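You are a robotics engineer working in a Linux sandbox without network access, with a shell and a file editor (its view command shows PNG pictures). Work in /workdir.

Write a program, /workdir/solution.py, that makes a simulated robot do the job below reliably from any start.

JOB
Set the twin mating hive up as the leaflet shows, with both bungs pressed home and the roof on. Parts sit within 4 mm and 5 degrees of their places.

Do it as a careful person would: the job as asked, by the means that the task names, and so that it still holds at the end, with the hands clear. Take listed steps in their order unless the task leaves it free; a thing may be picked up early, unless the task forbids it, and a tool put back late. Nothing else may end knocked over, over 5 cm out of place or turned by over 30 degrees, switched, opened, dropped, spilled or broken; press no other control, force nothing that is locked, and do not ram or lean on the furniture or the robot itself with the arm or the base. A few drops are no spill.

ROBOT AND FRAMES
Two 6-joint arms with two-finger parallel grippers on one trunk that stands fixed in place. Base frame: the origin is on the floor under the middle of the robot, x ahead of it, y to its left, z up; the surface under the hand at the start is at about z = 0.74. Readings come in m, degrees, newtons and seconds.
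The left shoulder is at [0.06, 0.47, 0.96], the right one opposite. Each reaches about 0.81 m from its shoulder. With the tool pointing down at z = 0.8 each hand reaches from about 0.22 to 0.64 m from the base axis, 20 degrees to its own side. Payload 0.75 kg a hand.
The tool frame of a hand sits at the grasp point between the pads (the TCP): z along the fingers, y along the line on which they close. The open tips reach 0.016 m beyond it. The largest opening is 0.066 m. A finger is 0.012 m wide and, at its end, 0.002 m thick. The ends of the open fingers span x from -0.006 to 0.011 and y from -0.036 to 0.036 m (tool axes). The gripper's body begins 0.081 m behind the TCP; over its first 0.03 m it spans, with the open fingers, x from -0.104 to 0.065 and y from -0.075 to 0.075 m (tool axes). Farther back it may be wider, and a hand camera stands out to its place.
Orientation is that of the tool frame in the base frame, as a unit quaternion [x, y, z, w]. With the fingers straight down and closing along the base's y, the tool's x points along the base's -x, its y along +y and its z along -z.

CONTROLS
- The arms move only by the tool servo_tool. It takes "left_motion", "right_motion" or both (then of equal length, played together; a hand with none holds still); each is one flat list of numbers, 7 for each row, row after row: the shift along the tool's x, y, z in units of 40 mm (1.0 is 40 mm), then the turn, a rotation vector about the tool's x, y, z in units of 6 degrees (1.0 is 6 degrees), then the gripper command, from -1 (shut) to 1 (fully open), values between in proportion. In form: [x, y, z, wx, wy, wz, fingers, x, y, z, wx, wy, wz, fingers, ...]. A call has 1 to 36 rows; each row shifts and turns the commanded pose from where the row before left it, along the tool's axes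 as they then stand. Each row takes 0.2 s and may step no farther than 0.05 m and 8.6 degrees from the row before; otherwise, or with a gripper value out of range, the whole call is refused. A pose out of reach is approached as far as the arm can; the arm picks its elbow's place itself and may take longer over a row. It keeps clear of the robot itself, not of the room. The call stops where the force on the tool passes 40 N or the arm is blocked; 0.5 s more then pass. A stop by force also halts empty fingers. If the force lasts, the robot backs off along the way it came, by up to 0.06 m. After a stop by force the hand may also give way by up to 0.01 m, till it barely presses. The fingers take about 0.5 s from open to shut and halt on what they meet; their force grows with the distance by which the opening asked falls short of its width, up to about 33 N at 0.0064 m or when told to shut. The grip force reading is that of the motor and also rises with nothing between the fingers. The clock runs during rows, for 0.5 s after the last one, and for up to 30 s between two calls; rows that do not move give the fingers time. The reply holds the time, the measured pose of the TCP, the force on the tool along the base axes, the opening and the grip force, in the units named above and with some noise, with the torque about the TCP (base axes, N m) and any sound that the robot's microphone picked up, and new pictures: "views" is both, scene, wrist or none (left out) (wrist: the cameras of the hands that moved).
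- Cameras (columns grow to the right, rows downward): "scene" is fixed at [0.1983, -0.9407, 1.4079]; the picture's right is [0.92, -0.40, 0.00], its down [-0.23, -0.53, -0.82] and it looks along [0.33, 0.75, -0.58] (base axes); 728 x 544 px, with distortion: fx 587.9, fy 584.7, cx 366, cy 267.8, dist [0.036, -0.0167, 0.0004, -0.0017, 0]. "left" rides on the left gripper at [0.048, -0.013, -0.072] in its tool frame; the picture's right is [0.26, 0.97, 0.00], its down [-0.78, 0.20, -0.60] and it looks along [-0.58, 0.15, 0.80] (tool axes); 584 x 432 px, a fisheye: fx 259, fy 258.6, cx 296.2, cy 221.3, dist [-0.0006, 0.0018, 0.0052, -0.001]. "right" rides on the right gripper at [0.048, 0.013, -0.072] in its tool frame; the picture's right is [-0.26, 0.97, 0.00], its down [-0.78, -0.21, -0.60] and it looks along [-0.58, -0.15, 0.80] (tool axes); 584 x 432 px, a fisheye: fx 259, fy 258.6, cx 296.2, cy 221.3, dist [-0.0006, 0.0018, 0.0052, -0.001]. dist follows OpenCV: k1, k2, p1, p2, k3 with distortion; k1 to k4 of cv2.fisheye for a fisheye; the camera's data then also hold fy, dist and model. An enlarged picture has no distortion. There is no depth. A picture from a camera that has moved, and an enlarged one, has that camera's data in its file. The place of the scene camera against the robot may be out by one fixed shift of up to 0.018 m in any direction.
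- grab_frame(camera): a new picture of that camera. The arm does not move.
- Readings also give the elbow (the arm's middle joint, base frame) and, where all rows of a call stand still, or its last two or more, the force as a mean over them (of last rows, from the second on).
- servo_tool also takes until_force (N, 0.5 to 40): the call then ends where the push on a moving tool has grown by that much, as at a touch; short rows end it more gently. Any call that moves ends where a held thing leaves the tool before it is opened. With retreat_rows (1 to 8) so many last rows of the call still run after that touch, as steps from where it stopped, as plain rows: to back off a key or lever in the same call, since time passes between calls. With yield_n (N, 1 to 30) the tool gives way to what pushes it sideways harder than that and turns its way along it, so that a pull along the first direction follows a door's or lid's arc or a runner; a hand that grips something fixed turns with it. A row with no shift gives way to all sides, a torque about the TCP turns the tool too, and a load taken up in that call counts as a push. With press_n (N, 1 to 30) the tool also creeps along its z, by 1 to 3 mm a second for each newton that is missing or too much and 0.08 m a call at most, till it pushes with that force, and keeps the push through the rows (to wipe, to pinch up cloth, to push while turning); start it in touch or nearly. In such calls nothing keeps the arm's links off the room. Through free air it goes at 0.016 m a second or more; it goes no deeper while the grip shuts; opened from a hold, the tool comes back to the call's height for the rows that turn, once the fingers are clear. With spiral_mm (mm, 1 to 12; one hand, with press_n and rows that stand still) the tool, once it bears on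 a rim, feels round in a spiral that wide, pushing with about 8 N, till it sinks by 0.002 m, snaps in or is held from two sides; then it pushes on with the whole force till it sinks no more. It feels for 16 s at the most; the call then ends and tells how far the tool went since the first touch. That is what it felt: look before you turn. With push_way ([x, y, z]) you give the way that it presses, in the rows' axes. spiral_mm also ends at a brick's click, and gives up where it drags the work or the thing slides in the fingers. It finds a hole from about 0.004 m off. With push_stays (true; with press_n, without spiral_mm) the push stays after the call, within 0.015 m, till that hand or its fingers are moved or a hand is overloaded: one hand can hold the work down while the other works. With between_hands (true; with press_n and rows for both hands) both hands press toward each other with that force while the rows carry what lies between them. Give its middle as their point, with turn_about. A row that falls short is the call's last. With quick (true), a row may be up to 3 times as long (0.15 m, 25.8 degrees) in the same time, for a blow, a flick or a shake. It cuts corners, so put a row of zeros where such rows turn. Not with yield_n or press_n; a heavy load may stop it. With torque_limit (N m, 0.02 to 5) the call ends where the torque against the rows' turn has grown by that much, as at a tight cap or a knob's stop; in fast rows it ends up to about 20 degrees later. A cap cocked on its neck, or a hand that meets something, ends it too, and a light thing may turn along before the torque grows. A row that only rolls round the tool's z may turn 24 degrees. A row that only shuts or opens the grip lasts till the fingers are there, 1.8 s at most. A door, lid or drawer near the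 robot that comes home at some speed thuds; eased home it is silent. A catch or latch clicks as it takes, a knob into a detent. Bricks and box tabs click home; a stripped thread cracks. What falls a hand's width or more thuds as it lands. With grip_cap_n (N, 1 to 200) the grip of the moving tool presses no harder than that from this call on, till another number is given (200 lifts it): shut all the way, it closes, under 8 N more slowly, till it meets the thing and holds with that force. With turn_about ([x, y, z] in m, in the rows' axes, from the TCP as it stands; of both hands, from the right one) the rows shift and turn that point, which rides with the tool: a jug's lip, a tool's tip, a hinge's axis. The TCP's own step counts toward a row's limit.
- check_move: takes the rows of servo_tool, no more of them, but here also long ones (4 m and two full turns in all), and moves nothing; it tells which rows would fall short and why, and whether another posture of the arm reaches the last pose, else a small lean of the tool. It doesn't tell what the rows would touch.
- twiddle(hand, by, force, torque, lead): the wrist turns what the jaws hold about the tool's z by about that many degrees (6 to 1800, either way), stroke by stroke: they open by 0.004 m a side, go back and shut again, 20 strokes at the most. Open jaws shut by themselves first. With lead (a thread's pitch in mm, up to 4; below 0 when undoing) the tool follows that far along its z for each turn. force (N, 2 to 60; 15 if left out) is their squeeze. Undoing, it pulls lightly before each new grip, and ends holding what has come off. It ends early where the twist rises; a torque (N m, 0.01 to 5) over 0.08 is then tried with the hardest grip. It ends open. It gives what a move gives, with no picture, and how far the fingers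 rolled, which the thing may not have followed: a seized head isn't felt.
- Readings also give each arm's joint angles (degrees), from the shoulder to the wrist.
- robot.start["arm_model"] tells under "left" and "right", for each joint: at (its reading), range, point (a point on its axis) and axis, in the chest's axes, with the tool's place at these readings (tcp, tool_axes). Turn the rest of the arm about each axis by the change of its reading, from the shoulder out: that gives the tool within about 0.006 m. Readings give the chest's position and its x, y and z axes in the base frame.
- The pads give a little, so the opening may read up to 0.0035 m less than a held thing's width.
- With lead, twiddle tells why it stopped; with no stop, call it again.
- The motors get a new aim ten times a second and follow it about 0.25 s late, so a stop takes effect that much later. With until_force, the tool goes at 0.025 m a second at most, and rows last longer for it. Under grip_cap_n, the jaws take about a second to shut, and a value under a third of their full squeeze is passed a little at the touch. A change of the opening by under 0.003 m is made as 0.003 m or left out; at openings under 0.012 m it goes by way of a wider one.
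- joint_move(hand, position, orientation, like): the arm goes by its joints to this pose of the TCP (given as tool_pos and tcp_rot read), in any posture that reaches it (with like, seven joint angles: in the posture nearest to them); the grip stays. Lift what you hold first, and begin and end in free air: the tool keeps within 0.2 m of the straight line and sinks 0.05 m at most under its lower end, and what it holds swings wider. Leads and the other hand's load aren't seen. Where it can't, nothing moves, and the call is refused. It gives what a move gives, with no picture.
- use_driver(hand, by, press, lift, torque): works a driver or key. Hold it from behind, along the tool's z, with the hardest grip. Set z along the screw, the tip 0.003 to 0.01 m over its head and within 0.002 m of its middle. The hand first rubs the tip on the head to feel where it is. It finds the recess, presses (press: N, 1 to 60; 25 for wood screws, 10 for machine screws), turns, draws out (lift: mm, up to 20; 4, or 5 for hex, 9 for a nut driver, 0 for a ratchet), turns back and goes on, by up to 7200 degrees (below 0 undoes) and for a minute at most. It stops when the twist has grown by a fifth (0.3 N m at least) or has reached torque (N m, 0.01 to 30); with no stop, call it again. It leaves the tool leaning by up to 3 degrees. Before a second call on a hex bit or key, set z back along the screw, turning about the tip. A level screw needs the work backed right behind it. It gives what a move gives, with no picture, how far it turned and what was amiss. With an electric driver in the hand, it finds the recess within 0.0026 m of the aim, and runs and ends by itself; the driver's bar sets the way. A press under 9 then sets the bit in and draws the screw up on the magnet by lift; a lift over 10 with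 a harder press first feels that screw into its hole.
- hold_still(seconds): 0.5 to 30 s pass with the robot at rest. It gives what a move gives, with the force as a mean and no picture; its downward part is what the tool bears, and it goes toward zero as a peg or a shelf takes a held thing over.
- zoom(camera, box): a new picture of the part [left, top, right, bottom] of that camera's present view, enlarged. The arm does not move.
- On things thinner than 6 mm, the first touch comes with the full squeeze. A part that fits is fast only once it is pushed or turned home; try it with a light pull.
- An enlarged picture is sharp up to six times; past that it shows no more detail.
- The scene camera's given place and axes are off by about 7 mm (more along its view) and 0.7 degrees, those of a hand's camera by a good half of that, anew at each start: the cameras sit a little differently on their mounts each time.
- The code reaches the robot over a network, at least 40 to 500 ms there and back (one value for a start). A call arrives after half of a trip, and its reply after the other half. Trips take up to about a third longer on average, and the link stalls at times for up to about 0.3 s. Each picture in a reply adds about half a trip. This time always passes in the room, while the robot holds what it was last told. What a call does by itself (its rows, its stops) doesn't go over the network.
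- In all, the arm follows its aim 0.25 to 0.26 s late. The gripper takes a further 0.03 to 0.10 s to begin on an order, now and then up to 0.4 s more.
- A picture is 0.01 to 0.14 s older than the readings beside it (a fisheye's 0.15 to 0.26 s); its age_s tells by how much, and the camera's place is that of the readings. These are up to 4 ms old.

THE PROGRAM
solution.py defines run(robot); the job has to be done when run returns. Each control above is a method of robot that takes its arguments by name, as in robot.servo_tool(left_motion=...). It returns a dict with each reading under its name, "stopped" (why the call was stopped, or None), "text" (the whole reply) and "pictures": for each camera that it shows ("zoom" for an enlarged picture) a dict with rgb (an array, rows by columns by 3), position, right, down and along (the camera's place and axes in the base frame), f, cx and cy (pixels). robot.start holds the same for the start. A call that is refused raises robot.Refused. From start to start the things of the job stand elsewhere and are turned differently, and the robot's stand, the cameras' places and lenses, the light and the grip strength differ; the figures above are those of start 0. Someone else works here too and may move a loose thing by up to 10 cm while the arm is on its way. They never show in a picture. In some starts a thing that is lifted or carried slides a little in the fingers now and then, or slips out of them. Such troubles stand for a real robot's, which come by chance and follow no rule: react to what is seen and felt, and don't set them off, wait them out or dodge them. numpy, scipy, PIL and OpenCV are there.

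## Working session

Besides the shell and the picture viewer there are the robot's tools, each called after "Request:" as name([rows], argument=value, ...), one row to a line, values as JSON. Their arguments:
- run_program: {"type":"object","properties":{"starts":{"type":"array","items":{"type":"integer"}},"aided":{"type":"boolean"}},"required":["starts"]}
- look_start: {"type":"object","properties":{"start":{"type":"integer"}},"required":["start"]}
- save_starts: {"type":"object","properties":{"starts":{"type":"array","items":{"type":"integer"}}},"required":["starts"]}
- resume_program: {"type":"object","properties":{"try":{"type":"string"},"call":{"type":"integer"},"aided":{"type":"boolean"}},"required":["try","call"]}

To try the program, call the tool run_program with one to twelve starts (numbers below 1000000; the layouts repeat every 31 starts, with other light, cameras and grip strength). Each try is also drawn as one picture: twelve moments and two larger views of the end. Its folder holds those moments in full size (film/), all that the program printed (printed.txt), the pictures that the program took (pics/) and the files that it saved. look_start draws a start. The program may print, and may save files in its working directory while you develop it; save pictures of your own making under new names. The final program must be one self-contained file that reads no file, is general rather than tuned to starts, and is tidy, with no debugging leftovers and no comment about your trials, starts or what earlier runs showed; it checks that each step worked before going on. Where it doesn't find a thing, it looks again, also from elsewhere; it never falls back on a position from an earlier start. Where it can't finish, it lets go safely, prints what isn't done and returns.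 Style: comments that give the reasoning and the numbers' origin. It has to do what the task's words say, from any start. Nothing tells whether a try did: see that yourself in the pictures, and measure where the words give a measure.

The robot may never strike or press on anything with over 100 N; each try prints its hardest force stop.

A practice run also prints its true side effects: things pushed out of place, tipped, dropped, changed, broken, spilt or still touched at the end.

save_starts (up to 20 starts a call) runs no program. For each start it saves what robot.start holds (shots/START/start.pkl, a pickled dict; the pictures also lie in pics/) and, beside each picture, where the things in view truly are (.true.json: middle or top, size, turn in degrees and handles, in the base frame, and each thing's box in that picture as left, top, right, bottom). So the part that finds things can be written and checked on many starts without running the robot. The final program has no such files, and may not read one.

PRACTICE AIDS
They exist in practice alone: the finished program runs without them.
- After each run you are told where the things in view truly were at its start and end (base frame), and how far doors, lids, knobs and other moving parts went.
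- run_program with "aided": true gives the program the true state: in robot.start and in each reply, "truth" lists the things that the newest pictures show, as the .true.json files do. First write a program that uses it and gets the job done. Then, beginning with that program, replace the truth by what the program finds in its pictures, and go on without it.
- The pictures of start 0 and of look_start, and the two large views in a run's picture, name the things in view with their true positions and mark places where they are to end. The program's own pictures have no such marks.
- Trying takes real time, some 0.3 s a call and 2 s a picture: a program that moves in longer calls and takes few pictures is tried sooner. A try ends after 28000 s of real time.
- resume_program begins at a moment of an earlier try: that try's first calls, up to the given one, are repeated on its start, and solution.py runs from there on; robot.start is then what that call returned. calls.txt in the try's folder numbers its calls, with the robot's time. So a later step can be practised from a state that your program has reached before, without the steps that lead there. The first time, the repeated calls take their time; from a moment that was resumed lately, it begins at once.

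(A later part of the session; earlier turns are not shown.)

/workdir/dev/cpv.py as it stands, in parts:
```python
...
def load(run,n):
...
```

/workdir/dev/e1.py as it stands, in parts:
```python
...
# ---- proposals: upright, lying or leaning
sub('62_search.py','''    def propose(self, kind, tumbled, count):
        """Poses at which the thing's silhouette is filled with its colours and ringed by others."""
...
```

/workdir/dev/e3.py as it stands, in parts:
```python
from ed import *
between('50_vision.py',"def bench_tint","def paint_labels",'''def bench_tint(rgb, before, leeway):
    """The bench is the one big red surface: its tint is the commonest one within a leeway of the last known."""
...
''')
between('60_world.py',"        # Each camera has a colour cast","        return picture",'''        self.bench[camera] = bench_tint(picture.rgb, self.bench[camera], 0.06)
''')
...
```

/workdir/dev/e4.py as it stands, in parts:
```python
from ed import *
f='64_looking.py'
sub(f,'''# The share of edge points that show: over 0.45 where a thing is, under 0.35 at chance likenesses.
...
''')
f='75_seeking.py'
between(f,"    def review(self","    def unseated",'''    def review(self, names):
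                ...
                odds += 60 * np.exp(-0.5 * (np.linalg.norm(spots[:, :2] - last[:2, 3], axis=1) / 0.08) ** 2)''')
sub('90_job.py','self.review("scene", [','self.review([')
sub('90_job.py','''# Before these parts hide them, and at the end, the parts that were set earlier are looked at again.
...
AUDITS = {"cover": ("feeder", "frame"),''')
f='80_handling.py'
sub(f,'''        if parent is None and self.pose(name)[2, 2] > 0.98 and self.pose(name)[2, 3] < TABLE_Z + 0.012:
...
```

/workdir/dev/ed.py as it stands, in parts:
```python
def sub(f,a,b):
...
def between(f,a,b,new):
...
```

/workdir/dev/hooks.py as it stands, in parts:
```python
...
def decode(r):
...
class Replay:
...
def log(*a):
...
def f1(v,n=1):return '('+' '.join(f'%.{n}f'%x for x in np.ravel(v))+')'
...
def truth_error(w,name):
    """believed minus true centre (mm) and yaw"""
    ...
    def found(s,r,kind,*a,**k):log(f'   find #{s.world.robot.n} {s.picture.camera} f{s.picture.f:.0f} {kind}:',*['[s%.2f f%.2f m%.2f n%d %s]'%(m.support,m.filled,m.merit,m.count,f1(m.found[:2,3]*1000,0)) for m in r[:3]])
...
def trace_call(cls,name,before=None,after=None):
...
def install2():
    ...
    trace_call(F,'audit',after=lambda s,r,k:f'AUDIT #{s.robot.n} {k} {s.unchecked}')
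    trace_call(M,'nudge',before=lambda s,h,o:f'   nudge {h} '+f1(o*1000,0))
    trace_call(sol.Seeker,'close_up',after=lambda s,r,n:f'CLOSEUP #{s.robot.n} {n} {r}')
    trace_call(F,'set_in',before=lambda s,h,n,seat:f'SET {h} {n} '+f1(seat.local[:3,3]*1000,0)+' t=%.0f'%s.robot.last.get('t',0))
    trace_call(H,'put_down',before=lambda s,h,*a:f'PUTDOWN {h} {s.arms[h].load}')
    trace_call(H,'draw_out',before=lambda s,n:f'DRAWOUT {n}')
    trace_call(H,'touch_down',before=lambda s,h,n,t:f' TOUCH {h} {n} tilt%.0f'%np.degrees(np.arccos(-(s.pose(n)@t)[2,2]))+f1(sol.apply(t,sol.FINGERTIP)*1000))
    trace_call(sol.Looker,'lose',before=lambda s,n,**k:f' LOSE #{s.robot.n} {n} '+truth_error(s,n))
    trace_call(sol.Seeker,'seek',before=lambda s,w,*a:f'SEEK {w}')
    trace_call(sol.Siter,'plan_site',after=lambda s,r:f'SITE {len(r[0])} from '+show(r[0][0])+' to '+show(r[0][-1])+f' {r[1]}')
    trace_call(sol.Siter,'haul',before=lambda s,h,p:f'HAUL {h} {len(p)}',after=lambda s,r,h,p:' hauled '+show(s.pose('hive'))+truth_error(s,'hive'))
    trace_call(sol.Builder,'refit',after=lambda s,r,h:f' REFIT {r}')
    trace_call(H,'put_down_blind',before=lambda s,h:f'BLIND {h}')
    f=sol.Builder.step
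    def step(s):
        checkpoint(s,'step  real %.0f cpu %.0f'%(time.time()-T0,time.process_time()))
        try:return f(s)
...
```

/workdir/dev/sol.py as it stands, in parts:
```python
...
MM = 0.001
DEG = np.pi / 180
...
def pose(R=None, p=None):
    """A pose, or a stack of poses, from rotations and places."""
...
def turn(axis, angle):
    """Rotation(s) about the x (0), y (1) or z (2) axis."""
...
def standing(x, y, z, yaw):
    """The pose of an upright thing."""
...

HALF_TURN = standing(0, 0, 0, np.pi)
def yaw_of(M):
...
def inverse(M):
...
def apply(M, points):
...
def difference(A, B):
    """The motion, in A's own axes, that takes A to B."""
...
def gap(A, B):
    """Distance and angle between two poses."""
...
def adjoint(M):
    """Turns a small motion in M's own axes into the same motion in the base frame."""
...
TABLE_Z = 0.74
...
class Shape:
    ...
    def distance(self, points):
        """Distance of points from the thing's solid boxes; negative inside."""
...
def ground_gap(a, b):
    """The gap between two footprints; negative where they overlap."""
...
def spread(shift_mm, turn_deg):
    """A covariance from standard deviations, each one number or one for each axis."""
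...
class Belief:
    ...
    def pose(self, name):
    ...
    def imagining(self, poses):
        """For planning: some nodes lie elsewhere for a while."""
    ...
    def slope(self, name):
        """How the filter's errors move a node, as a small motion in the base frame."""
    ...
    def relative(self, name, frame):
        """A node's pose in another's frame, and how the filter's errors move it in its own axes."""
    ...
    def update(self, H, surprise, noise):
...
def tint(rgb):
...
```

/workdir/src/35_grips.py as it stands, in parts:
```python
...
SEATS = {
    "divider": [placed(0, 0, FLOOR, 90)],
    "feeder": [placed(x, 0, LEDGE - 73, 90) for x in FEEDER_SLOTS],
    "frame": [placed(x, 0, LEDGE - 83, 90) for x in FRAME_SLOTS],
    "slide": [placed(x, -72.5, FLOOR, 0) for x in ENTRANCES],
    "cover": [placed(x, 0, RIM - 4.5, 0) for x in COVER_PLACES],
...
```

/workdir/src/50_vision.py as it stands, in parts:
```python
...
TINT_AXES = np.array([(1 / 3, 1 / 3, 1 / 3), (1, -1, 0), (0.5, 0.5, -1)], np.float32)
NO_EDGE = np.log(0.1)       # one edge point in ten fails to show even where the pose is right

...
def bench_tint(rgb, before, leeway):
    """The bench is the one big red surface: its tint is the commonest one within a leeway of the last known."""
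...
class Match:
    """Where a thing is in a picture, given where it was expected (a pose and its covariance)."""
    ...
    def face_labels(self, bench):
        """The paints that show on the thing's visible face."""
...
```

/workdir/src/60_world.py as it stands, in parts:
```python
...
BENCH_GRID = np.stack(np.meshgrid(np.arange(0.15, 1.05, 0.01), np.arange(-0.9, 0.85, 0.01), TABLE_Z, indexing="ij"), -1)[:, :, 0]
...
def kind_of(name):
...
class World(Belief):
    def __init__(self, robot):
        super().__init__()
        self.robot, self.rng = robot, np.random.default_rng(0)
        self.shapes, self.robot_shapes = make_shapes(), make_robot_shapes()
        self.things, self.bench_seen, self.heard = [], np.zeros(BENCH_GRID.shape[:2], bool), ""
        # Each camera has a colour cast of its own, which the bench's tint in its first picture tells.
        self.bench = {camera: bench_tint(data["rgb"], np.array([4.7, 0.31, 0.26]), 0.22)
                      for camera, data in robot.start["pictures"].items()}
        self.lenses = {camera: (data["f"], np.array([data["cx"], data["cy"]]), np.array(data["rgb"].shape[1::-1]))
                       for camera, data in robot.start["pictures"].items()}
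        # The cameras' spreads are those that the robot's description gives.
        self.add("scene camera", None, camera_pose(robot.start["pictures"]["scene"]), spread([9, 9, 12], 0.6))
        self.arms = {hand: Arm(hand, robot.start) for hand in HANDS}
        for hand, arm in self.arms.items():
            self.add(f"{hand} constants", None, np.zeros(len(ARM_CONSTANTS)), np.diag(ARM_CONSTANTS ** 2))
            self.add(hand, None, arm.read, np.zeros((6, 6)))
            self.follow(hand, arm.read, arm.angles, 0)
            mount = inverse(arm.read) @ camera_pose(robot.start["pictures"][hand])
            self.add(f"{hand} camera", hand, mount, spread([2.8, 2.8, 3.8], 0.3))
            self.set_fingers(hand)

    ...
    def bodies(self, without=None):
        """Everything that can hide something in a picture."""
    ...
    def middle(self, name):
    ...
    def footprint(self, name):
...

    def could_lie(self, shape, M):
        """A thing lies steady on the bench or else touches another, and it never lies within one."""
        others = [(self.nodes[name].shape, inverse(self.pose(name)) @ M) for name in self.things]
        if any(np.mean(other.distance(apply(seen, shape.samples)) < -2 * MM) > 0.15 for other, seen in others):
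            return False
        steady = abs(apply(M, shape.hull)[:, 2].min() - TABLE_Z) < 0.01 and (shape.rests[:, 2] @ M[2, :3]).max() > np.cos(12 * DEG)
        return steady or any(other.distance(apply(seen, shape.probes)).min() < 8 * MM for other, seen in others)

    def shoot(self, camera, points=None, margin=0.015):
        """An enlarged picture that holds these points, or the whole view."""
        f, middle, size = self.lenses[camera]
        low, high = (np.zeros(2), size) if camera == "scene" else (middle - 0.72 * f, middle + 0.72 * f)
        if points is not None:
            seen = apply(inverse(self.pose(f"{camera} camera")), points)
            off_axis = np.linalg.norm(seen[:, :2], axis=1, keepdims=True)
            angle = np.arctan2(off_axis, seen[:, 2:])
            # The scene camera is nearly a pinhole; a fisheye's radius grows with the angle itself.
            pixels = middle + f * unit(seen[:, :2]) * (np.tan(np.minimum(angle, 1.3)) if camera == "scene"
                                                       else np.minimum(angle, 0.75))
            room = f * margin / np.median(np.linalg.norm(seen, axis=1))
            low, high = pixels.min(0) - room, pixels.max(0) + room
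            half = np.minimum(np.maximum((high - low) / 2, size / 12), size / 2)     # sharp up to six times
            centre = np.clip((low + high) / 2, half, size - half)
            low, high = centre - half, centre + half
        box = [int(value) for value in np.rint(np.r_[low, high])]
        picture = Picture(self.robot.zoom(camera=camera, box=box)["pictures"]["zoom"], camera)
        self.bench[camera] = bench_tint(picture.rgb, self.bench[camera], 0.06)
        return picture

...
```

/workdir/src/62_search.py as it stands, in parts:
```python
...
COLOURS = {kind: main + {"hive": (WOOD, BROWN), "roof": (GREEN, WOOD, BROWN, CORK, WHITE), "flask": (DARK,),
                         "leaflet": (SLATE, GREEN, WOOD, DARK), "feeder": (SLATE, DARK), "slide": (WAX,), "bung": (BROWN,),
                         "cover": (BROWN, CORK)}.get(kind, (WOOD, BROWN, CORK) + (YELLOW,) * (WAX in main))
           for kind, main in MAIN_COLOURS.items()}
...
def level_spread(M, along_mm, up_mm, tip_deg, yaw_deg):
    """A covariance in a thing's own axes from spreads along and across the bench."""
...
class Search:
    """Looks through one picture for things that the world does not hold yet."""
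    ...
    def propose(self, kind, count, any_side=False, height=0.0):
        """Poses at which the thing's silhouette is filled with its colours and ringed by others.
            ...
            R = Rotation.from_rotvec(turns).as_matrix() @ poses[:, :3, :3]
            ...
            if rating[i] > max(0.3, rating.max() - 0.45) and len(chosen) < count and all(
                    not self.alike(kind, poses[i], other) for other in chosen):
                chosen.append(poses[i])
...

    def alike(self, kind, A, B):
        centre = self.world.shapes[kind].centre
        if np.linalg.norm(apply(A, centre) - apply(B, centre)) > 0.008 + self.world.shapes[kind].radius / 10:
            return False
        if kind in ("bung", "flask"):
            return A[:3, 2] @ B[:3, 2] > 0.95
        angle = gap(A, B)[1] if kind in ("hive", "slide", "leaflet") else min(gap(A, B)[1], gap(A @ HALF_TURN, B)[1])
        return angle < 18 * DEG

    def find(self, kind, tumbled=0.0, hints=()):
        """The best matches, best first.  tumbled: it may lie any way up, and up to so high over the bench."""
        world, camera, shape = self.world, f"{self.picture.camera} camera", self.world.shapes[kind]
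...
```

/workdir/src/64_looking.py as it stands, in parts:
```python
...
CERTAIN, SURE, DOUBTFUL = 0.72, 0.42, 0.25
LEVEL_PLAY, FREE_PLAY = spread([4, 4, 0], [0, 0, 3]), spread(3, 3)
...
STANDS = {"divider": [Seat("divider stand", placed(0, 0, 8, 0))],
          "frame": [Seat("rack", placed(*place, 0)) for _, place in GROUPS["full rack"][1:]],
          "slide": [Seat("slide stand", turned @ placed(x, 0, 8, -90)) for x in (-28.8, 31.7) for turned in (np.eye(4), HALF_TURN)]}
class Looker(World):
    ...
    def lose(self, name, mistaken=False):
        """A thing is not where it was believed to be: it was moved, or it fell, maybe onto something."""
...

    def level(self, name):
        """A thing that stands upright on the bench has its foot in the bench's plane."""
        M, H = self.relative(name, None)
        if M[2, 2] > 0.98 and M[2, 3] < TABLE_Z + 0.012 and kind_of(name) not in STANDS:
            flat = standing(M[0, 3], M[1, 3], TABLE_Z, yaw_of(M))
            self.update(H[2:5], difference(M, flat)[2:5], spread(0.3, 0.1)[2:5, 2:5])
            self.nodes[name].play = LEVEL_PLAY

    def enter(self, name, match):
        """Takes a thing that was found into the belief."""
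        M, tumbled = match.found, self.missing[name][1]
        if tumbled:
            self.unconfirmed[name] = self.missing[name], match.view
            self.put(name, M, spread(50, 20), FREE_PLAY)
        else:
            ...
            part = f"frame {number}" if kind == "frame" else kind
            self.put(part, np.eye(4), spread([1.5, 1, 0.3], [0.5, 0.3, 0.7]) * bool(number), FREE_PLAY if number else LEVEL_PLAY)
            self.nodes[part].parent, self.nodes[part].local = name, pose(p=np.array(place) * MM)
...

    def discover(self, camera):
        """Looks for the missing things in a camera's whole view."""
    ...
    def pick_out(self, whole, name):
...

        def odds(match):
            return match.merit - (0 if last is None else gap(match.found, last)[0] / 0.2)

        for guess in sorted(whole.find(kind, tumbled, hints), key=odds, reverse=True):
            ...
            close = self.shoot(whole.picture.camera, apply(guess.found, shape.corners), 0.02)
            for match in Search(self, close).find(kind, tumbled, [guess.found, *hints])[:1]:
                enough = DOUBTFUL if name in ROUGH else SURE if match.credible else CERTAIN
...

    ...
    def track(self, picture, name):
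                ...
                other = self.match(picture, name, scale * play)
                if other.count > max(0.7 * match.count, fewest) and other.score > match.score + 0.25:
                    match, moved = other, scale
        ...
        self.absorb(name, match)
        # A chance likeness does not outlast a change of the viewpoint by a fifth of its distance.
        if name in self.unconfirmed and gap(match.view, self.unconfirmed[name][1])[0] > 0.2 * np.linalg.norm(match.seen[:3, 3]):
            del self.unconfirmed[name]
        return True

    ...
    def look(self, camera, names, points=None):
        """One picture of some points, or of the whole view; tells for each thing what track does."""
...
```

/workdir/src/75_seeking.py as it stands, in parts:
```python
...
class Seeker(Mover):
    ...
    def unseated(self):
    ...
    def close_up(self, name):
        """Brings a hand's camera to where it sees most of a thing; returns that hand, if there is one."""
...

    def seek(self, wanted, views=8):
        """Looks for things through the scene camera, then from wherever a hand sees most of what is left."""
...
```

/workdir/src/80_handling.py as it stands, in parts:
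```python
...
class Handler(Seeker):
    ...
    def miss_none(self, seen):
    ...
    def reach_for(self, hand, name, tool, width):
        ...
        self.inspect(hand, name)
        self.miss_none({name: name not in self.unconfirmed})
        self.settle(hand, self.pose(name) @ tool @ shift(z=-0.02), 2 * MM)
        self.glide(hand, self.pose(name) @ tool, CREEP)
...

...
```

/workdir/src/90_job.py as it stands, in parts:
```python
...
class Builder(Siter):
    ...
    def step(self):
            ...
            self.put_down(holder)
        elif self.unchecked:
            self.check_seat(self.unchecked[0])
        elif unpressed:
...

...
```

View /workdir/v/a.png

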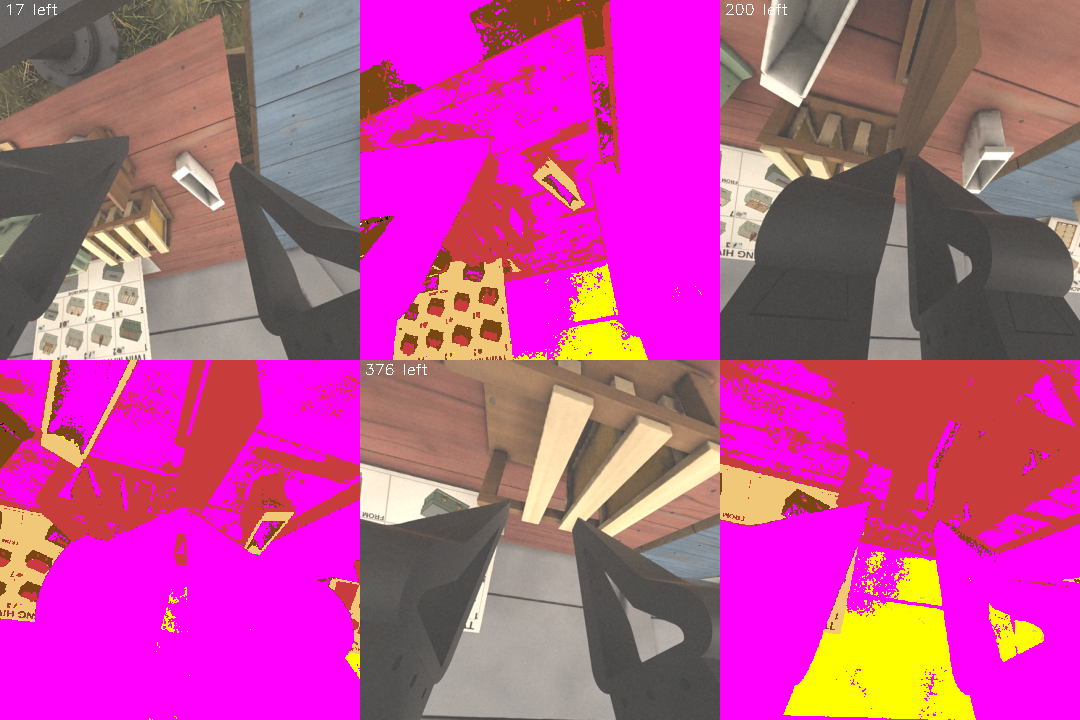

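```bash
cd /workdir/dev && ls ../shots | tr '\n' ' '; cat > d9.py <<'E'
import sys;sys.path.insert(0,'/workdir/dev')
from ov import *
import glob
def clusters(rgb):
    t=tint(cv2.resize(rgb.astype(np.float32),(80,60),interpolation=cv2.INTER_AREA)).reshape(-1,3);n=len(t);out=[]
    t=t[(t[:,1]>0.05)]
    while len(t)>0.02*n and len(out)<2:
        a=cdist(t[::5,1:],t[:,1:])<0.04;m=a[a.sum(1).argmax()]
        if m.sum()<0.02*n:break
        c=np.median(t[m],0);out.append(f1(c[1:],2)+'%d%%'%(100*m.sum()/n));t=t[np.linalg.norm(t[:,1:]-c[1:],axis=1)>0.06]
    return ' '.join(out)
S=[(f.split('/')[-2],pickle.load(open(f,'rb'))) for f in sorted(glob.glob('/workdir/shots/*/start.pkl'))]
for f in sorted(glob.glob('/workdir/runs/030*/calls.pkl')):S.append((f.split('/')[-2],decode(pickle.load(open(f,'rb'))[2])))
for n,s in S:print(n,' | '.join(clusters(s['pictures'][c]['rgb']) for c in('scene','left','right')))
E
python d9.py
```

```text
0 1 10 11 12 13 14 15 16 17 18 19 2 3 4 5 6 7 8 9 0 (0.06 0.09)41% (0.35 0.32)18% | (0.35 0.31)15% (0.06 0.09)11% | (0.33 0.29)14% (0.16 0.36)4%
1 (0.31 0.28)14% (0.06 0.13)3% | (0.27 0.24)14% (0.11 0.32)4% | (0.28 0.24)11% (0.12 0.32)5%
10 (0.06 0.08)26% (0.35 0.31)15% | (0.36 0.33)12% (0.05 0.08)5% | (0.35 0.30)10% (0.08 0.29)3%
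11 (0.33 0.27)7% | (0.37 0.32)16% (0.06 0.08)8% | (0.36 0.32)19% (0.07 0.08)5%
12 (0.28 0.24)16% (0.08 0.22)2% | (0.06 0.05)16% (0.35 0.28)13% | (0.32 0.27)11% (0.14 0.32)6%
13 (0.31 0.29)14% (0.07 0.13)3% | (0.31 0.28)13% (0.11 0.27)4% | (0.34 0.30)17% (0.17 0.38)7%
14 (0.30 0.26)14% (0.10 0.23)2% | (0.06 0.04)32% (0.37 0.30)19% | (0.07 0.08)32% (0.37 0.33)18%
15 (0.31 0.23)15% (0.10 0.21)3% | (0.35 0.28)19% (0.12 0.23)3% | (0.30 0.22)18% (0.11 0.26)3%
16 (0.32 0.26)9% (0.12 0.23)3% | (0.33 0.26)5% (0.09 0.21)3% | (0.06 0.05)16% (0.38 0.30)16%
17 (0.06 0.07)44% (0.37 0.32)10% | (0.07 0.07)32% (0.39 0.33)17% | (0.34 0.29)17% (0.15 0.35)7%
18 (0.05 0.06)32% (0.35 0.29)10% | (0.33 0.26)16% (0.16 0.32)4% | (0.34 0.26)20% (0.15 0.31)4%
19 (0.06 0.06)45% (0.38 0.33)11% | (0.36 0.31)3% (0.07 0.31)3% | (0.36 0.34)12% (0.07 0.30)4%
2 (0.26 0.20)13% (0.08 0.18)2% | (0.34 0.28)4% (0.10 0.22)3% | (0.31 0.24)11% (0.08 0.23)2%
3 (0.27 0.22)17% | (0.29 0.21)19% (0.08 0.18)4% | (0.30 0.27)19% (0.11 0.31)5%
4 (0.35 0.33)17% (0.06 0.13)3% | (0.06 0.06)27% (0.39 0.33)19% | (0.35 0.32)18% (0.15 0.36)5%
5 (0.27 0.21)15% (0.21 0.16)2% | (0.31 0.25)12% (0.13 0.30)3% | (0.26 0.20)13% (0.07 0.25)6%
6 (0.34 0.28)8% (0.07 0.10)3% | (0.34 0.27)11% (0.11 0.26)3% | (0.36 0.30)15% (0.06 0.07)6%
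7 (0.33 0.27)9% (0.07 0.32)4% | (0.06 0.09)22% (0.37 0.33)13% | (0.06 0.06)19% (0.37 0.31)9%
8 (0.29 0.23)15% (0.22 0.18)2% | (0.29 0.25)12% (0.10 0.24)4% | (0.30 0.25)12% (0.13 0.32)6%
9 (0.28 0.22)16% (0.11 0.20)2% | (0.25 0.16)11% (0.09 0.21)4% | (0.26 0.20)12% (0.11 0.26)4%
030_start32 (0.33 0.33)16% (0.06 0.16)2% | (0.06 0.11)5% (0.13 0.27)4% | (0.33 0.29)11% (0.15 0.36)5%
030_start34 (0.31 0.28)19% (0.22 0.29)2% | (0.32 0.29)16% (0.09 0.26)3% | (0.33 0.29)18% (0.14 0.34)6%
030_start36 (0.35 0.28)14% (0.06 0.08)10% | (0.07 0.05)36% (0.39 0.31)17% | (0.06 0.05)11% (0.36 0.30)9%
030_start39 (0.05 0.04)37% (0.36 0.29)15% | (0.36 0.29)14% (0.06 0.06)13% | (0.34 0.28)13% (0.06 0.07)4%
030_start41 (0.06 0.04)23% (0.35 0.28)21% | (0.33 0.28)15% (0.15 0.33)4% | (0.30 0.24)11% (0.14 0.30)4%
030_start49 (0.29 0.22)15% | (0.31 0.27)15% (0.12 0.31)4% | (0.36 0.30)19% (0.06 0.07)10%
```

```bash
cd /workdir/dev && cat > e31.py <<'E'
from ed import *
# bench tint
between('60_world.py',"        # Each camera has a colour cast of its own","        self.lenses = ","")
sub('60_world.py','''self.things, self.bench_seen, self.heard = [], np.zeros(BENCH_GRID.shape[:2], bool), ""''',
'''self.things, self.bench, self.bench_seen, self.heard = [], {}, np.zeros(BENCH_GRID.shape[:2], bool), ""''')
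sub('60_world.py','''        self.bench[camera] = bench_tint(picture.rgb, self.bench[camera], 0.06)
''','''        # Each camera has a colour cast of its own, which its first, wide view of the bench tells.  Later
        # pictures may be filled by brown or cork, whose tints are only 0.11 from the bench's.
        self.bench[camera] = bench_tint(picture.rgb, self.bench.get(camera, USUAL_BENCH), 0.06 if camera in self.bench else 0.15)
''')
sub('50_vision.py','''NO_EDGE = ''','''USUAL_BENCH = np.array([4.7, 0.32, 0.26])
NO_EDGE = ''')
# alike moves to the world
between('62_search.py',"    def alike(self","    def find(self","")
sub('62_search.py',"not self.alike(kind, poses[i], other)","not self.world.alike(kind, poses[i], other)")
sub('60_world.py','''    def could_lie(self''','''    def alike(self, kind, A, B):
        """Whether two poses of a thing are much the same."""
        shape = self.shapes[kind]
        if np.linalg.norm(apply(A, shape.centre) - apply(B, shape.centre)) > 0.008 + shape.radius / 10:
            return False
        if kind in ("bung", "flask"):
            return A[:3, 2] @ B[:3, 2] > 0.95
        angle = gap(A, B)[1] if kind in ("hive", "slide", "leaflet") else min(gap(A, B)[1], gap(A @ HALF_TURN, B)[1])
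        return angle < 18 * DEG

    def could_lie(self''')
between('62_search.py',"    def find(self",None,'''    def test(self, kind, M, doubts, tumbled):
        """The match near a guess, which has doubts in height, tilt and turn; its merit tells how likely it is the thing."""
        world, camera, shape = self.world, f"{self.picture.camera} camera", self.world.shapes[kind]
        # Whatever is in the hive has gone along with it.
        with world.imagining({"hive": M} if kind == "hive" else {}):
            view, others = world.pose(camera), world.bodies()
        # Along the bench the guess itself is the doubt; in height and tilt the camera's is, too.
        H = level_spread(M, 0, 1 / MM, 1 / DEG, 0) @ adjoint(inverse(M)) @ world.slope(camera)
        cov = level_spread(M, 3 + 35 * shape.radius, *doubts) + H @ world.cov @ H.T
        match = Match(self.picture, shape, inverse(view) @ M, cov, view, others, world.rng, tries=40)
        match.found, match.merit = view @ match.seen, -np.inf
        known = any(np.linalg.norm(world.middle(name) - apply(match.found, shape.centre)) < 0.012
                    for name in world.things if kind_of(name) == kind)
        # Each time that a pose has proved wrong, it needs a score higher by one.
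        strikes = sum(other_kind == kind and world.alike(kind, other, match.found) for other_kind, other in world.phantoms)
        if match.count >= 20 and not known and (not strikes or match.score > strikes):
            match.filled = np.isin(match.face_labels(world.bench[self.picture.camera]), COLOURS[kind]).mean()
            match.credible = not tumbled or world.could_lie(shape, match.found)
            # A pose that hides most of the thing behind others fits too easily, so more edge points count for more.
            match.merit = match.score + np.log(match.count) / 2 + 2 * match.filled + match.credible - strikes
        return match

    def find(self, kind, tumbled=0.0, hints=()):
        """The best matches, best first.  tumbled: it may lie any way up, and up to so high over the bench."""
        upright = (0.2, 0.1, 7)
        if tumbled:
            guesses = [(M, (3, 5, 7)) for M in hints] + [(M, (1, 2, 12)) for M in self.propose(kind, 10, True)]
            guesses += [(M, (3 + tumbled / MM / 2, 12, 12)) for M in self.propose(kind, 10, True, tumbled)]
        else:
            guesses = [(M, upright) for M in (*hints, *self.propose(kind, 8))]
        matches = sorted((self.test(kind, M, doubts, tumbled) for M, doubts in guesses), key=lambda match: -match.merit)
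        # Turned half round, a thing keeps much of its outline.
        pivot = pose(p=self.world.shapes[kind].centre * [1, 0, 1])
        for match, axis in itertools.product(matches[:2], range(3) if tumbled else [2] * (kind == "hive")):
            flipped = match.found @ pivot @ pose(turn(axis, np.pi)) @ inverse(pivot)
            matches.append(self.test(kind, flipped, (6, 5, 7) if tumbled else upright, tumbled))
        return sorted((match for match in matches if np.isfinite(match.merit)), key=lambda match: -match.merit)
''')
between('64_looking.py',"    def level(self","    def enter(self",'''    def level(self, name):
        """A thing that stands upright on the bench, or in its stand, has that one's height and hardly a tilt."""
        (M, H), stands = self.relative(name, None), STANDS.get(kind_of(name))
        height = TABLE_Z + (stands[0].local[2, 3] if stands else 0)
        in_hive = name != "hive" and "hive" in self.things and ground_gap(self.footprint(name), self.footprint("hive")) < -0.01
        if M[2, 2] > 0.98 and M[2, 3] < height + 0.012 and not in_hive:
            flat = standing(M[0, 3], M[1, 3], height, yaw_of(M))
            self.update(H[2:5], difference(M, flat)[2:5], spread(0.3, 1 if stands else 0.1)[2:5, 2:5])
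            self.nodes[name].play = LEVEL_PLAY

''')
sub('64_looking.py','''        if tumbled:
            self.unconfirmed[name] = self.missing[name], match.view
''','''        if kind_of(name) in SEATS:
            self.unconfirmed[name] = self.missing[name], match.view
        if tumbled:
''')
sub('64_looking.py',"* bool(number), FREE_PLAY if number else LEVEL_PLAY)","* bool(number), LEVEL_PLAY)")
sub('64_looking.py','''            return match.merit - (0 if last is None else gap(match.found, last)[0] / 0.2)
''','''            """A thing is likeliest near its last place, and with the same side up."""
            return match.merit + (0 if last is None else match.found[2, :3] @ last[2, :3] / 4 - gap(match.found, last)[0] / 0.2)
''')
sub('64_looking.py',"for match in Search(self, close).find(kind, tumbled, [guess.found, *hints])[:1]:","for match in sorted(Search(self, close).find(kind, tumbled, [guess.found, *hints]), key=odds)[-1:]:")
sub('64_looking.py',"other.count > max(0.7 * match.count, fewest)","other.count > np.clip(0.7 * match.count, fewest, 150)")
sub('64_looking.py','''        # A chance likeness does not outlast a change of the viewpoint by a fifth of its distance.
        if name in self.unconfirmed and gap(match.view, self.unconfirmed[name][1])[0] > 0.2 * np.linalg.norm(match.seen[:3, 3]):
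''','''        # A chance likeness to an upright thing does not outlast a change of the viewpoint by a fifth of its distance.
        if (name in self.unconfirmed and match.support > CERTAIN and match.count > 60 and self.pose(name)[2, 2] > 0.98
                and gap(match.view, self.unconfirmed[name][1])[0] > 0.2 * np.linalg.norm(match.seen[:3, 3])):
''')
sub('75_seeking.py','''    def seek(self''','''    def confirm(self, name):
        """Takes a close look at a thing that only one view has shown.  In doubt it is sought afresh; the two finds have to agree."""
        hand = self.close_up(name)
        if hand:
            self.look(hand, self.unseated())
        entry = self.unconfirmed.pop(name, None)
        if hand and entry:
            (last, tumbled), first = entry[0], self.pose(name)
            self.lose(name)
            self.missing[name] = first, tumbled
            self.discover(hand)
            if name in self.things and self.alike(kind_of(name), first, self.pose(name)):
                del self.unconfirmed[name]
            else:
                self.phantoms.append((kind_of(name), first))
                if name in self.missing:
                    self.missing[name] = last, tumbled

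    def seek(self''')
sub('80_handling.py','''        self.miss_none({name: name not in self.unconfirmed})
''','')
sub('90_job.py','''        elif self.unchecked:
''','''        elif self.unconfirmed:
            self.confirm(next(iter(self.unconfirmed)))
        elif self.unchecked:
''')
sub('/workdir/dev/hooks.py',"    trace_call(sol.Seeker,'seek'","    trace_call(sol.Seeker,'confirm',before=lambda s,n:f'CONFIRM #{s.robot.n} {n} '+truth_error(s,n))\n    trace_call(sol.Seeker,'seek'")
sub('/workdir/dev/hl',"    elif w[0]=='SET'","    elif w[0]=='CONFIRM':out.append('?'+w[2]+(w[3] if w[3].isdigit() else ''))\n    elif w[0]=='SET'")
E
python e31.py && cd .. && python build.py && python -c "
import sys;sys.path.insert(0,'dev');import sol" && cat dev/run_short.py; sed -n 60,136p src/35_grips.py
```

```text
import os;os.environ['OMP_NUM_THREADS']='1'
import sys;sys.path.insert(0,'/workdir/dev')
from sol import *
from hooks import *
import sol,resource
def run(robot):
    for k in('divider','feeder','frame'):sol.SEATS.pop(k)
    install();install2();install3();sol.run(Recorder(robot));log('END real %.0f cpu %.0f MEM'%(time.time()-T0,time.process_time()),resource.getrusage(0).ru_maxrss/1e3)
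            frames = [np.array([np.cross(y, down), y, down]).T @ turn(1, np.arange(0, 360, 7.5) * DEG) for y in (axis, -axis)]
            found = (pose(np.vstack(frames), np.array(pinches)[:, None] * MM) @ pose(p=-PINCH)).reshape(-1, 4, 4)
            # The open hand must get there without touching the thing itself.
            probes = hand_probes(parts, (width + 5) * MM)
            found = found[np.minimum(*(clearances(found @ shift(z=-back), probes, [(shape, np.eye(4))])[1]
                                       for back in (0, 0.02))) > 0]
            if kind == "bung":
                found = (likenesses(kind)[:, None] @ found[found[:, 0, 1] > 0]).reshape(-1, 4, 4)
            tools += list(found)
            widths += [width * MM] * len(found)
            fit += [for_setting] * len(found)
        self.tools, self.widths, self.fit = np.array(tools), np.array(widths), np.array(fit)
        # A thing turns in the fingers the more easily the farther to one side its weight hangs.
        self.costs = np.linalg.norm((apply(self.tools, PINCH) - shape.centre)[:, :2], axis=1) / 0.04
        self.probes = hand_probes(parts, self.widths.max())

    def off_bench(self, M):
        """Which holds keep the hand off the bench while the thing lies at M."""
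        return clearance(M @ self.tools, self.probes, []) > 2 * MM

    def beside(self, tools, widths):
        """For other holds of the same thing: the room between a hand there and one at each of these holds."""
        def balls(tools, widths):
            centres = HAND_BALLS[:, :3] + np.sign(HAND_BALLS[:, :3] * Y_AXIS) * (HAND_BALLS[:, 4] * widths[:, None] / 2)[..., None]
            return np.swapaxes(centres @ np.swapaxes(tools[:, :3, :3], 1, 2) + tools[:, None, :3, 3], 0, 1).astype(np.float32)

        room = np.full((len(tools), len(self.tools)), FAR, np.float32)
        for (a, radius_a), (b, radius_b) in itertools.product(zip(balls(tools, widths), HAND_BALLS[:, 3]),
                                                              zip(balls(self.tools, self.widths), HAND_BALLS[:, 3])):
            np.minimum(room, cdist(a, b) - radius_a - radius_b, out=room)
        # The two arms come from opposite sides.
        return np.where(tools[:, :3, 2] @ self.tools[:, :3, 2].T < 0.2, room, -FAR)

    def passing_costs(self):
        return passing_cost(self.beside(self.tools, self.widths))


def passing_cost(room):
    return np.where(room > 6 * MM, 8 + ((FAR - room) / (10 * MM)) ** 2, np.inf)


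def placed(x, y, z, yaw_deg):
    return standing(x * MM, y * MM, z * MM, yaw_deg * DEG)


# Each part's places in the hive's frame, in the leaflet's order.
SEATS = {
    "divider": [placed(0, 0, FLOOR, 90)],
    "feeder": [placed(x, 0, LEDGE - 73, 90) for x in FEEDER_SLOTS],
    "frame": [placed(x, 0, LEDGE - 83, 90) for x in FRAME_SLOTS],
    "slide": [placed(x, -72.5, FLOOR, 0) for x in ENTRANCES],
    "cover": [placed(x, 0, RIM - 4.5, 0) for x in COVER_PLACES],
    "bung": [placed(x, 0, RIM - 0.5, 0) for x in COVER_PLACES],
    "roof": [placed(0, 0, 100, 0)],
}
# How far over its seat a part is clear of the hive.
HOVER = {"divider": 0.118, "feeder": 0.097, "frame": 0.107, "slide": 0.042, "cover": 0.03, "bung": 0.03, "roof": 0.05}
# Beside a hanging part there is little room for the fingers; once its lugs are in their 13 mm deep
# notches it is left to drop the rest.
DROP = collections.defaultdict(float, feeder=0.005, frame=0.005)


# How the things that can be put aside lie on the bench, as turns about their x axes in degrees: a
# slide rests on its back or on its tab.  Frames and the divider stay in their stands until needed.
RESTS = {"feeder": (0,), "slide": (-90, 64), "cover": (0,), "bung": (0,), "roof": (0,)}


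def lying(shape, R, x=0.0, y=0.0):
    """The pose(s) of a thing that touches the bench in an attitude."""
    return pose(R, np.stack(np.broadcast_arrays(x, y, TABLE_Z - (R[..., 2, :] @ shape.hull.T).min(-1)), -1))


def likenesses(kind):
    """The turns after which a thing looks the same."""
    count = {"slide": 1, "hive": 1, "bung": 24}.get(kind, 2)
    return standing(0, 0, 0, np.arange(count) * 2 * np.pi / count)
```

Request:
run_program(starts=[39,31,35,37,42,45], aided=true)

```text
start 39: the program ran to its end; ended at 1331 s after 664 calls; force stops 0; side effects: none; picture: runs/031_start39/film.png
truly, at the start (base frame, m): twin mating hive middle [0.505, 0.013, 0.797], turned -89.0 degrees; divider middle [0.355, 0.352, 0.8], turned 0.0 degrees; mini frame middle [0.53, 0.357, 0.799], turned 0.0 degrees; mini frame middle [0.53, 0.309, 0.799], turned 0.0 degrees; mini frame middle [0.53, 0.261, 0.799], turned 0.0 degrees; mini frame middle [0.53, 0.213, 0.799], turned 0.0 degrees; mini feeder middle [0.377, 0.255, 0.78], turned 135.0 degrees; queen guard slide middle [0.446, -0.255, 0.744], turned 53.0 degrees; inner cover middle [0.328, 0.08, 0.752], turned 2.0 degrees; mini feeder middle [0.483, 0.439, 0.78], turned -38.0 degrees; queen guard slide middle [0.633, -0.123, 0.744], turned 12.0 degrees; inner cover middle [0.31, -0.09, 0.752], turned 5.0 degrees; mating hive roof middle [0.401, -0.425, 0.775], turned 171.0 degrees; cork bung middle [0.454, -0.195, 0.749], turned 180.0 degrees; cork bung middle [0.713, -0.228, 0.749], turned -7.0 degrees
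truly, at the end (base frame, m): twin mating hive middle [0.398, 0.004, 0.797], turned -119.0 degrees; divider middle [0.407, -0.001, 0.802], turned 151.0 degrees; mini frame middle [0.395, -0.022, 0.804], turned 152.0 degrees; mini frame middle [0.419, 0.021, 0.804], turned -29.0 degrees; mini frame middle [0.435, 0.051, 0.804], turned -28.0 degrees; mini frame middle [0.378, -0.051, 0.804], turned -29.0 degrees; mini feeder middle [0.361, -0.085, 0.809], turned -28.0 degrees; queen guard slide middle [0.304, -0.012, 0.777], turned -119.0 degrees; inner cover middle [0.378, -0.055, 0.862], turned 61.0 degrees; mini feeder middle [0.453, 0.083, 0.809], turned -28.0 degrees; inner cover middle [0.436, 0.055, 0.862], turned 61.0 degrees; mating hive roof middle [0.407, -0.001, 0.875], turned -119.0 degrees; cork bung middle [0.378, -0.055, 0.865], turned 175.0 degrees; comb section middle [0.319, 1.022, 0.794], turned -89.0 degrees; comb section middle [0.401, 1.022, 0.794], turned -90.0 degrees

start 31: the program ran to its end; ended at 1377 s after 624 calls; force stops 0; side effects: none; picture: runs/031_start31/film.png
truly, at the start (base frame, m): twin mating hive middle [0.577, -0.148, 0.797], turned -179.0 degrees; divider middle [0.355, 0.252, 0.8], turned 0.0 degrees; mini frame middle [0.53, 0.257, 0.799], turned 0.0 degrees; mini frame middle [0.53, 0.209, 0.799], turned 0.0 degrees; mini frame middle [0.53, 0.161, 0.799], turned 0.0 degrees; mini frame middle [0.53, 0.113, 0.799], turned 0.0 degrees; mini feeder middle [0.525, 0.022, 0.78], turned -8.0 degrees; queen guard slide middle [0.279, -0.362, 0.744], turned -120.0 degrees; inner cover middle [0.343, 0.035, 0.752], turned 10.0 degrees; mini feeder middle [0.373, 0.373, 0.78], turned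 -30.0 degrees; queen guard slide middle [0.375, -0.311, 0.758], turned 58.0 degrees; inner cover middle [0.324, -0.194, 0.752], turned 1.0 degrees; mating hive roof middle [0.436, -0.508, 0.775], turned 10.0 degrees; cork bung middle [0.563, -0.297, 0.749], turned -156.0 degrees; cork bung middle [0.64, -0.279, 0.749], turned -169.0 degrees
truly, at the end (base frame, m): twin mating hive middle [0.399, -0.001, 0.797], turned 166.0 degrees; divider middle [0.396, -0.011, 0.802], turned 76.0 degrees; mini frame middle [0.419, -0.016, 0.804], turned -104.0 degrees; mini frame middle [0.373, -0.005, 0.804], turned -104.0 degrees; mini frame middle [0.453, -0.024, 0.804], turned -104.0 degrees; mini frame middle [0.34, 0.005, 0.804], turned -104.0 degrees; mini feeder middle [0.489, -0.033, 0.809], turned -104.0 degrees; inner cover middle [0.336, 0.006, 0.862], turned -14.0 degrees; mini feeder middle [0.303, 0.012, 0.809], turned 76.0 degrees; queen guard slide middle [0.359, 0.086, 0.777], turned 166.0 degrees; inner cover middle [0.456, -0.026, 0.862], turned -14.0 degrees; mating hive roof middle [0.396, -0.009, 0.875], turned 166.0 degrees; comb section middle [0.319, 0.922, 0.794], turned -89.0 degrees; comb section middle [0.401, 0.922, 0.794], turned -90.0 degrees; comb section middle [0.483, 0.922, 0.794], turned -88.0 degrees; comb section middle [0.565, 0.922, 0.794], turned -93.0 degrees

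start 35: the program ran to its end; ended at 1491 s after 628 calls; force stops 0; side effects: none; picture: runs/031_start35/film.png
truly, at the start (base frame, m): twin mating hive middle [0.564, 0.088, 0.797], turned -107.0 degrees; divider middle [0.355, 0.452, 0.8], turned 0.0 degrees; mini frame middle [0.53, 0.457, 0.799], turned 0.0 degrees; mini frame middle [0.53, 0.409, 0.799], turned 0.0 degrees; mini frame middle [0.53, 0.361, 0.799], turned 0.0 degrees; mini frame middle [0.53, 0.313, 0.799], turned 0.0 degrees; mini feeder middle [0.32, 0.322, 0.78], turned 2.0 degrees; queen guard slide middle [0.299, -0.22, 0.744], turned -148.0 degrees; inner cover middle [0.345, 0.205, 0.752], turned 4.0 degrees; mini feeder middle [0.355, 0.384, 0.78], turned -178.0 degrees; queen guard slide middle [0.349, -0.105, 0.775], turned -90.0 degrees; inner cover middle [0.32, 0.013, 0.752], turned 4.0 degrees; mating hive roof middle [0.494, -0.297, 0.775], turned 10.0 degrees; cork bung middle [0.424, -0.131, 0.749], turned -110.0 degrees; cork bung middle [0.586, -0.119, 0.749], turned 116.0 degrees
truly, at the end (base frame, m): twin mating hive middle [0.393, 0.064, 0.797], turned -168.0 degrees; divider middle [0.395, 0.054, 0.802], turned 102.0 degrees; mini frame middle [0.337, 0.043, 0.804], turned -78.0 degrees; mini frame middle [0.418, 0.058, 0.804], turned 102.0 degrees; mini frame middle [0.371, 0.049, 0.804], turned -78.0 degrees; mini frame middle [0.453, 0.065, 0.804], turned -78.0 degrees; mini feeder middle [0.302, 0.035, 0.809], turned -78.0 degrees; queen guard slide middle [0.437, 0.149, 0.777], turned -168.0 degrees; inner cover middle [0.456, 0.068, 0.862], turned -168.0 degrees; mini feeder middle [0.488, 0.073, 0.809], turned -78.0 degrees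; queen guard slide middle [0.319, 0.125, 0.777], turned -168.0 degrees; inner cover middle [0.335, 0.042, 0.862], turned -169.0 degrees; mating hive roof middle [0.395, 0.055, 0.875], turned 12.0 degrees; cork bung middle [0.335, 0.042, 0.865], turned -63.0 degrees; comb section middle [0.319, 1.122, 0.794], turned -89.0 degrees; comb section middle [0.401, 1.122, 0.794], turned -90.0 degrees

start 37: the program ran to its end; ended at 1236 s after 618 calls; force stops 0; side effects: none; picture: runs/031_start37/film.png
truly, at the start (base frame, m): twin mating hive middle [0.498, 0.001, 0.797], turned -91.0 degrees; divider middle [0.355, 0.352, 0.8], turned 0.0 degrees; mini frame middle [0.53, 0.357, 0.799], turned 0.0 degrees; mini frame middle [0.53, 0.309, 0.799], turned 0.0 degrees; mini frame middle [0.53, 0.261, 0.799], turned 0.0 degrees; mini frame middle [0.53, 0.213, 0.799], turned 0.0 degrees; mini feeder middle [0.373, 0.219, 0.78], turned 3.0 degrees; queen guard slide middle [0.328, -0.213, 0.76], turned -33.0 degrees; inner cover middle [0.31, 0.092, 0.752], turned 9.0 degrees; mini feeder middle [0.299, 0.305, 0.78], turned -12.0 degrees; queen guard slide middle [0.43, -0.179, 0.744], turned -36.0 degrees; inner cover middle [0.332, -0.082, 0.752], turned 0.0 degrees; mating hive roof middle [0.533, -0.401, 0.775], turned 157.0 degrees; cork bung middle [0.591, -0.214, 0.749], turned -111.0 degrees; cork bung middle [0.532, -0.202, 0.749], turned 4.0 degrees
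truly, at the end (base frame, m): twin mating hive middle [0.498, 0.002, 0.797], turned -91.0 degrees; divider middle [0.508, 0.001, 0.802], turned 179.0 degrees; mini frame middle [0.507, -0.058, 0.804], turned -1.0 degrees; mini frame middle [0.509, -0.022, 0.804], turned -1.0 degrees; mini frame middle [0.508, 0.026, 0.804], turned -1.0 degrees; mini frame middle [0.511, 0.06, 0.804], turned -1.0 degrees; mini feeder middle [0.509, 0.098, 0.809], turned -1.0 degrees; queen guard slide middle [0.423, -0.057, 0.777], turned -91.0 degrees; inner cover middle [0.511, 0.064, 0.862], turned -91.0 degrees; mini feeder middle [0.505, -0.095, 0.809], turned 179.0 degrees; queen guard slide middle [0.425, 0.063, 0.777], turned -91.0 degrees; inner cover middle [0.507, -0.061, 0.862], turned 88.0 degrees; mating hive roof middle [0.509, 0.002, 0.875], turned -91.0 degrees; comb section middle [0.319, 1.022, 0.794], turned -89.0 degrees; comb section middle [0.401, 1.022, 0.794], turned -90.0 degrees

start 42: the program ran to its end; ended at 1411 s after 671 calls; force stops 0; side effects: none; picture: runs/031_start42/film.png
truly, at the start (base frame, m): twin mating hive middle [0.565, 0.0, 0.797], turned -179.0 degrees; divider middle [0.355, 0.252, 0.8], turned 0.0 degrees; mini frame middle [0.53, 0.257, 0.799], turned 0.0 degrees; mini frame middle [0.53, 0.209, 0.799], turned 0.0 degrees; mini frame middle [0.53, 0.161, 0.799], turned 0.0 degrees; mini frame middle [0.53, 0.113, 0.799], turned 0.0 degrees; mini feeder middle [0.309, 0.163, 0.78], turned -129.0 degrees; queen guard slide middle [0.289, -0.305, 0.775], turned -90.0 degrees; inner cover middle [0.332, -0.008, 0.752], turned 0.0 degrees; mini feeder middle [0.572, 0.356, 0.78], turned 33.0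 degrees; queen guard slide middle [0.464, -0.338, 0.744], turned -177.0 degrees; inner cover middle [0.34, -0.181, 0.752], turned 5.0 degrees; mating hive roof middle [0.576, -0.537, 0.775], turned 13.0 degrees; cork bung middle [0.496, -0.143, 0.749], turned 26.0 degrees; cork bung middle [0.365, -0.392, 0.749], turned -133.0 degrees
truly, at the end (base frame, m): twin mating hive middle [0.384, -0.035, 0.797], turned -178.0 degrees; divider middle [0.384, -0.045, 0.802], turned 92.0 degrees; mini frame middle [0.409, -0.045, 0.804], turned -88.0 degrees; mini frame middle [0.36, -0.046, 0.804], turned -88.0 degrees; mini frame middle [0.325, -0.046, 0.804], turned -88.0 degrees; mini frame middle [0.444, -0.043, 0.804], turned -88.0 degrees; mini feeder middle [0.48, -0.043, 0.809], turned -88.0 degrees; queen guard slide middle [0.441, 0.041, 0.777], turned -178.0 degrees; inner cover middle [0.323, -0.047, 0.862], turned -178.0 degrees; mini feeder middle [0.289, -0.048, 0.809], turned -88.0 degrees; queen guard slide middle [0.322, 0.038, 0.777], turned -178.0 degrees; inner cover middle [0.446, -0.044, 0.862], turned 2.0 degrees; mating hive roof middle [0.384, -0.045, 0.875], turned 2.0 degrees; cork bung middle [0.446, -0.044, 0.865], turned 89.0 degrees; comb section middle [0.319, 0.922, 0.794], turned -89.0 degrees; comb section middle [0.401, 0.922, 0.794], turned -90.0 degrees

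start 45: the program ran to its end; ended at 1610 s after 661 calls; force stops 0; side effects: none; picture: runs/031_start45/film.png
truly, at the start (base frame, m): twin mating hive middle [0.559, 0.079, 0.797], turned -62.0 degrees; divider middle [0.355, 0.452, 0.8], turned 0.0 degrees; mini frame middle [0.53, 0.457, 0.799], turned 0.0 degrees; mini frame middle [0.53, 0.409, 0.799], turned 0.0 degrees; mini frame middle [0.53, 0.361, 0.799], turned 0.0 degrees; mini frame middle [0.53, 0.313, 0.799], turned 0.0 degrees; mini feeder middle [0.373, 0.354, 0.78], turned 12.0 degrees; queen guard slide middle [0.315, -0.19, 0.744], turned -109.0 degrees; inner cover middle [0.305, 0.192, 0.752], turned 0.0 degrees; mini feeder middle [0.346, 0.564, 0.78], turned -55.0 degrees; queen guard slide middle [0.349, -0.105, 0.775], turned -90.0 degrees; inner cover middle [0.327, 0.016, 0.752], turned -6.0 degrees; mating hive roof middle [0.479, -0.321, 0.775], turned -1.0 degrees; cork bung middle [0.511, -0.169, 0.749], turned 116.0 degrees; cork bung middle [0.6, -0.165, 0.749], turned -139.0 degrees
truly, at the end (base frame, m): twin mating hive middle [0.391, 0.061, 0.797], turned -180.0 degrees; divider middle [0.392, 0.051, 0.802], turned 90.0 degrees; mini frame middle [0.451, 0.051, 0.804], turned 90.0 degrees; mini frame middle [0.415, 0.052, 0.804], turned 90.0 degrees; mini frame middle [0.367, 0.051, 0.804], turned -89.0 degrees; mini frame middle [0.332, 0.051, 0.804], turned -89.0 degrees; mini feeder middle [0.295, 0.049, 0.809], turned 90.0 degrees; queen guard slide middle [0.331, 0.135, 0.777], turned -180.0 degrees; inner cover middle [0.328, 0.049, 0.862], turned -180.0 degrees; mini feeder middle [0.487, 0.052, 0.809], turned 90.0 degrees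; queen guard slide middle [0.451, 0.136, 0.777], turned -180.0 degrees; inner cover middle [0.455, 0.052, 0.862], turned -179.0 degrees; mating hive roof middle [0.392, 0.052, 0.875], turned 0.0 degrees; cork bung middle [0.328, 0.049, 0.865], turned 175.0 degrees; cork bung middle [0.455, 0.052, 0.865], turned -123.0 degrees
```

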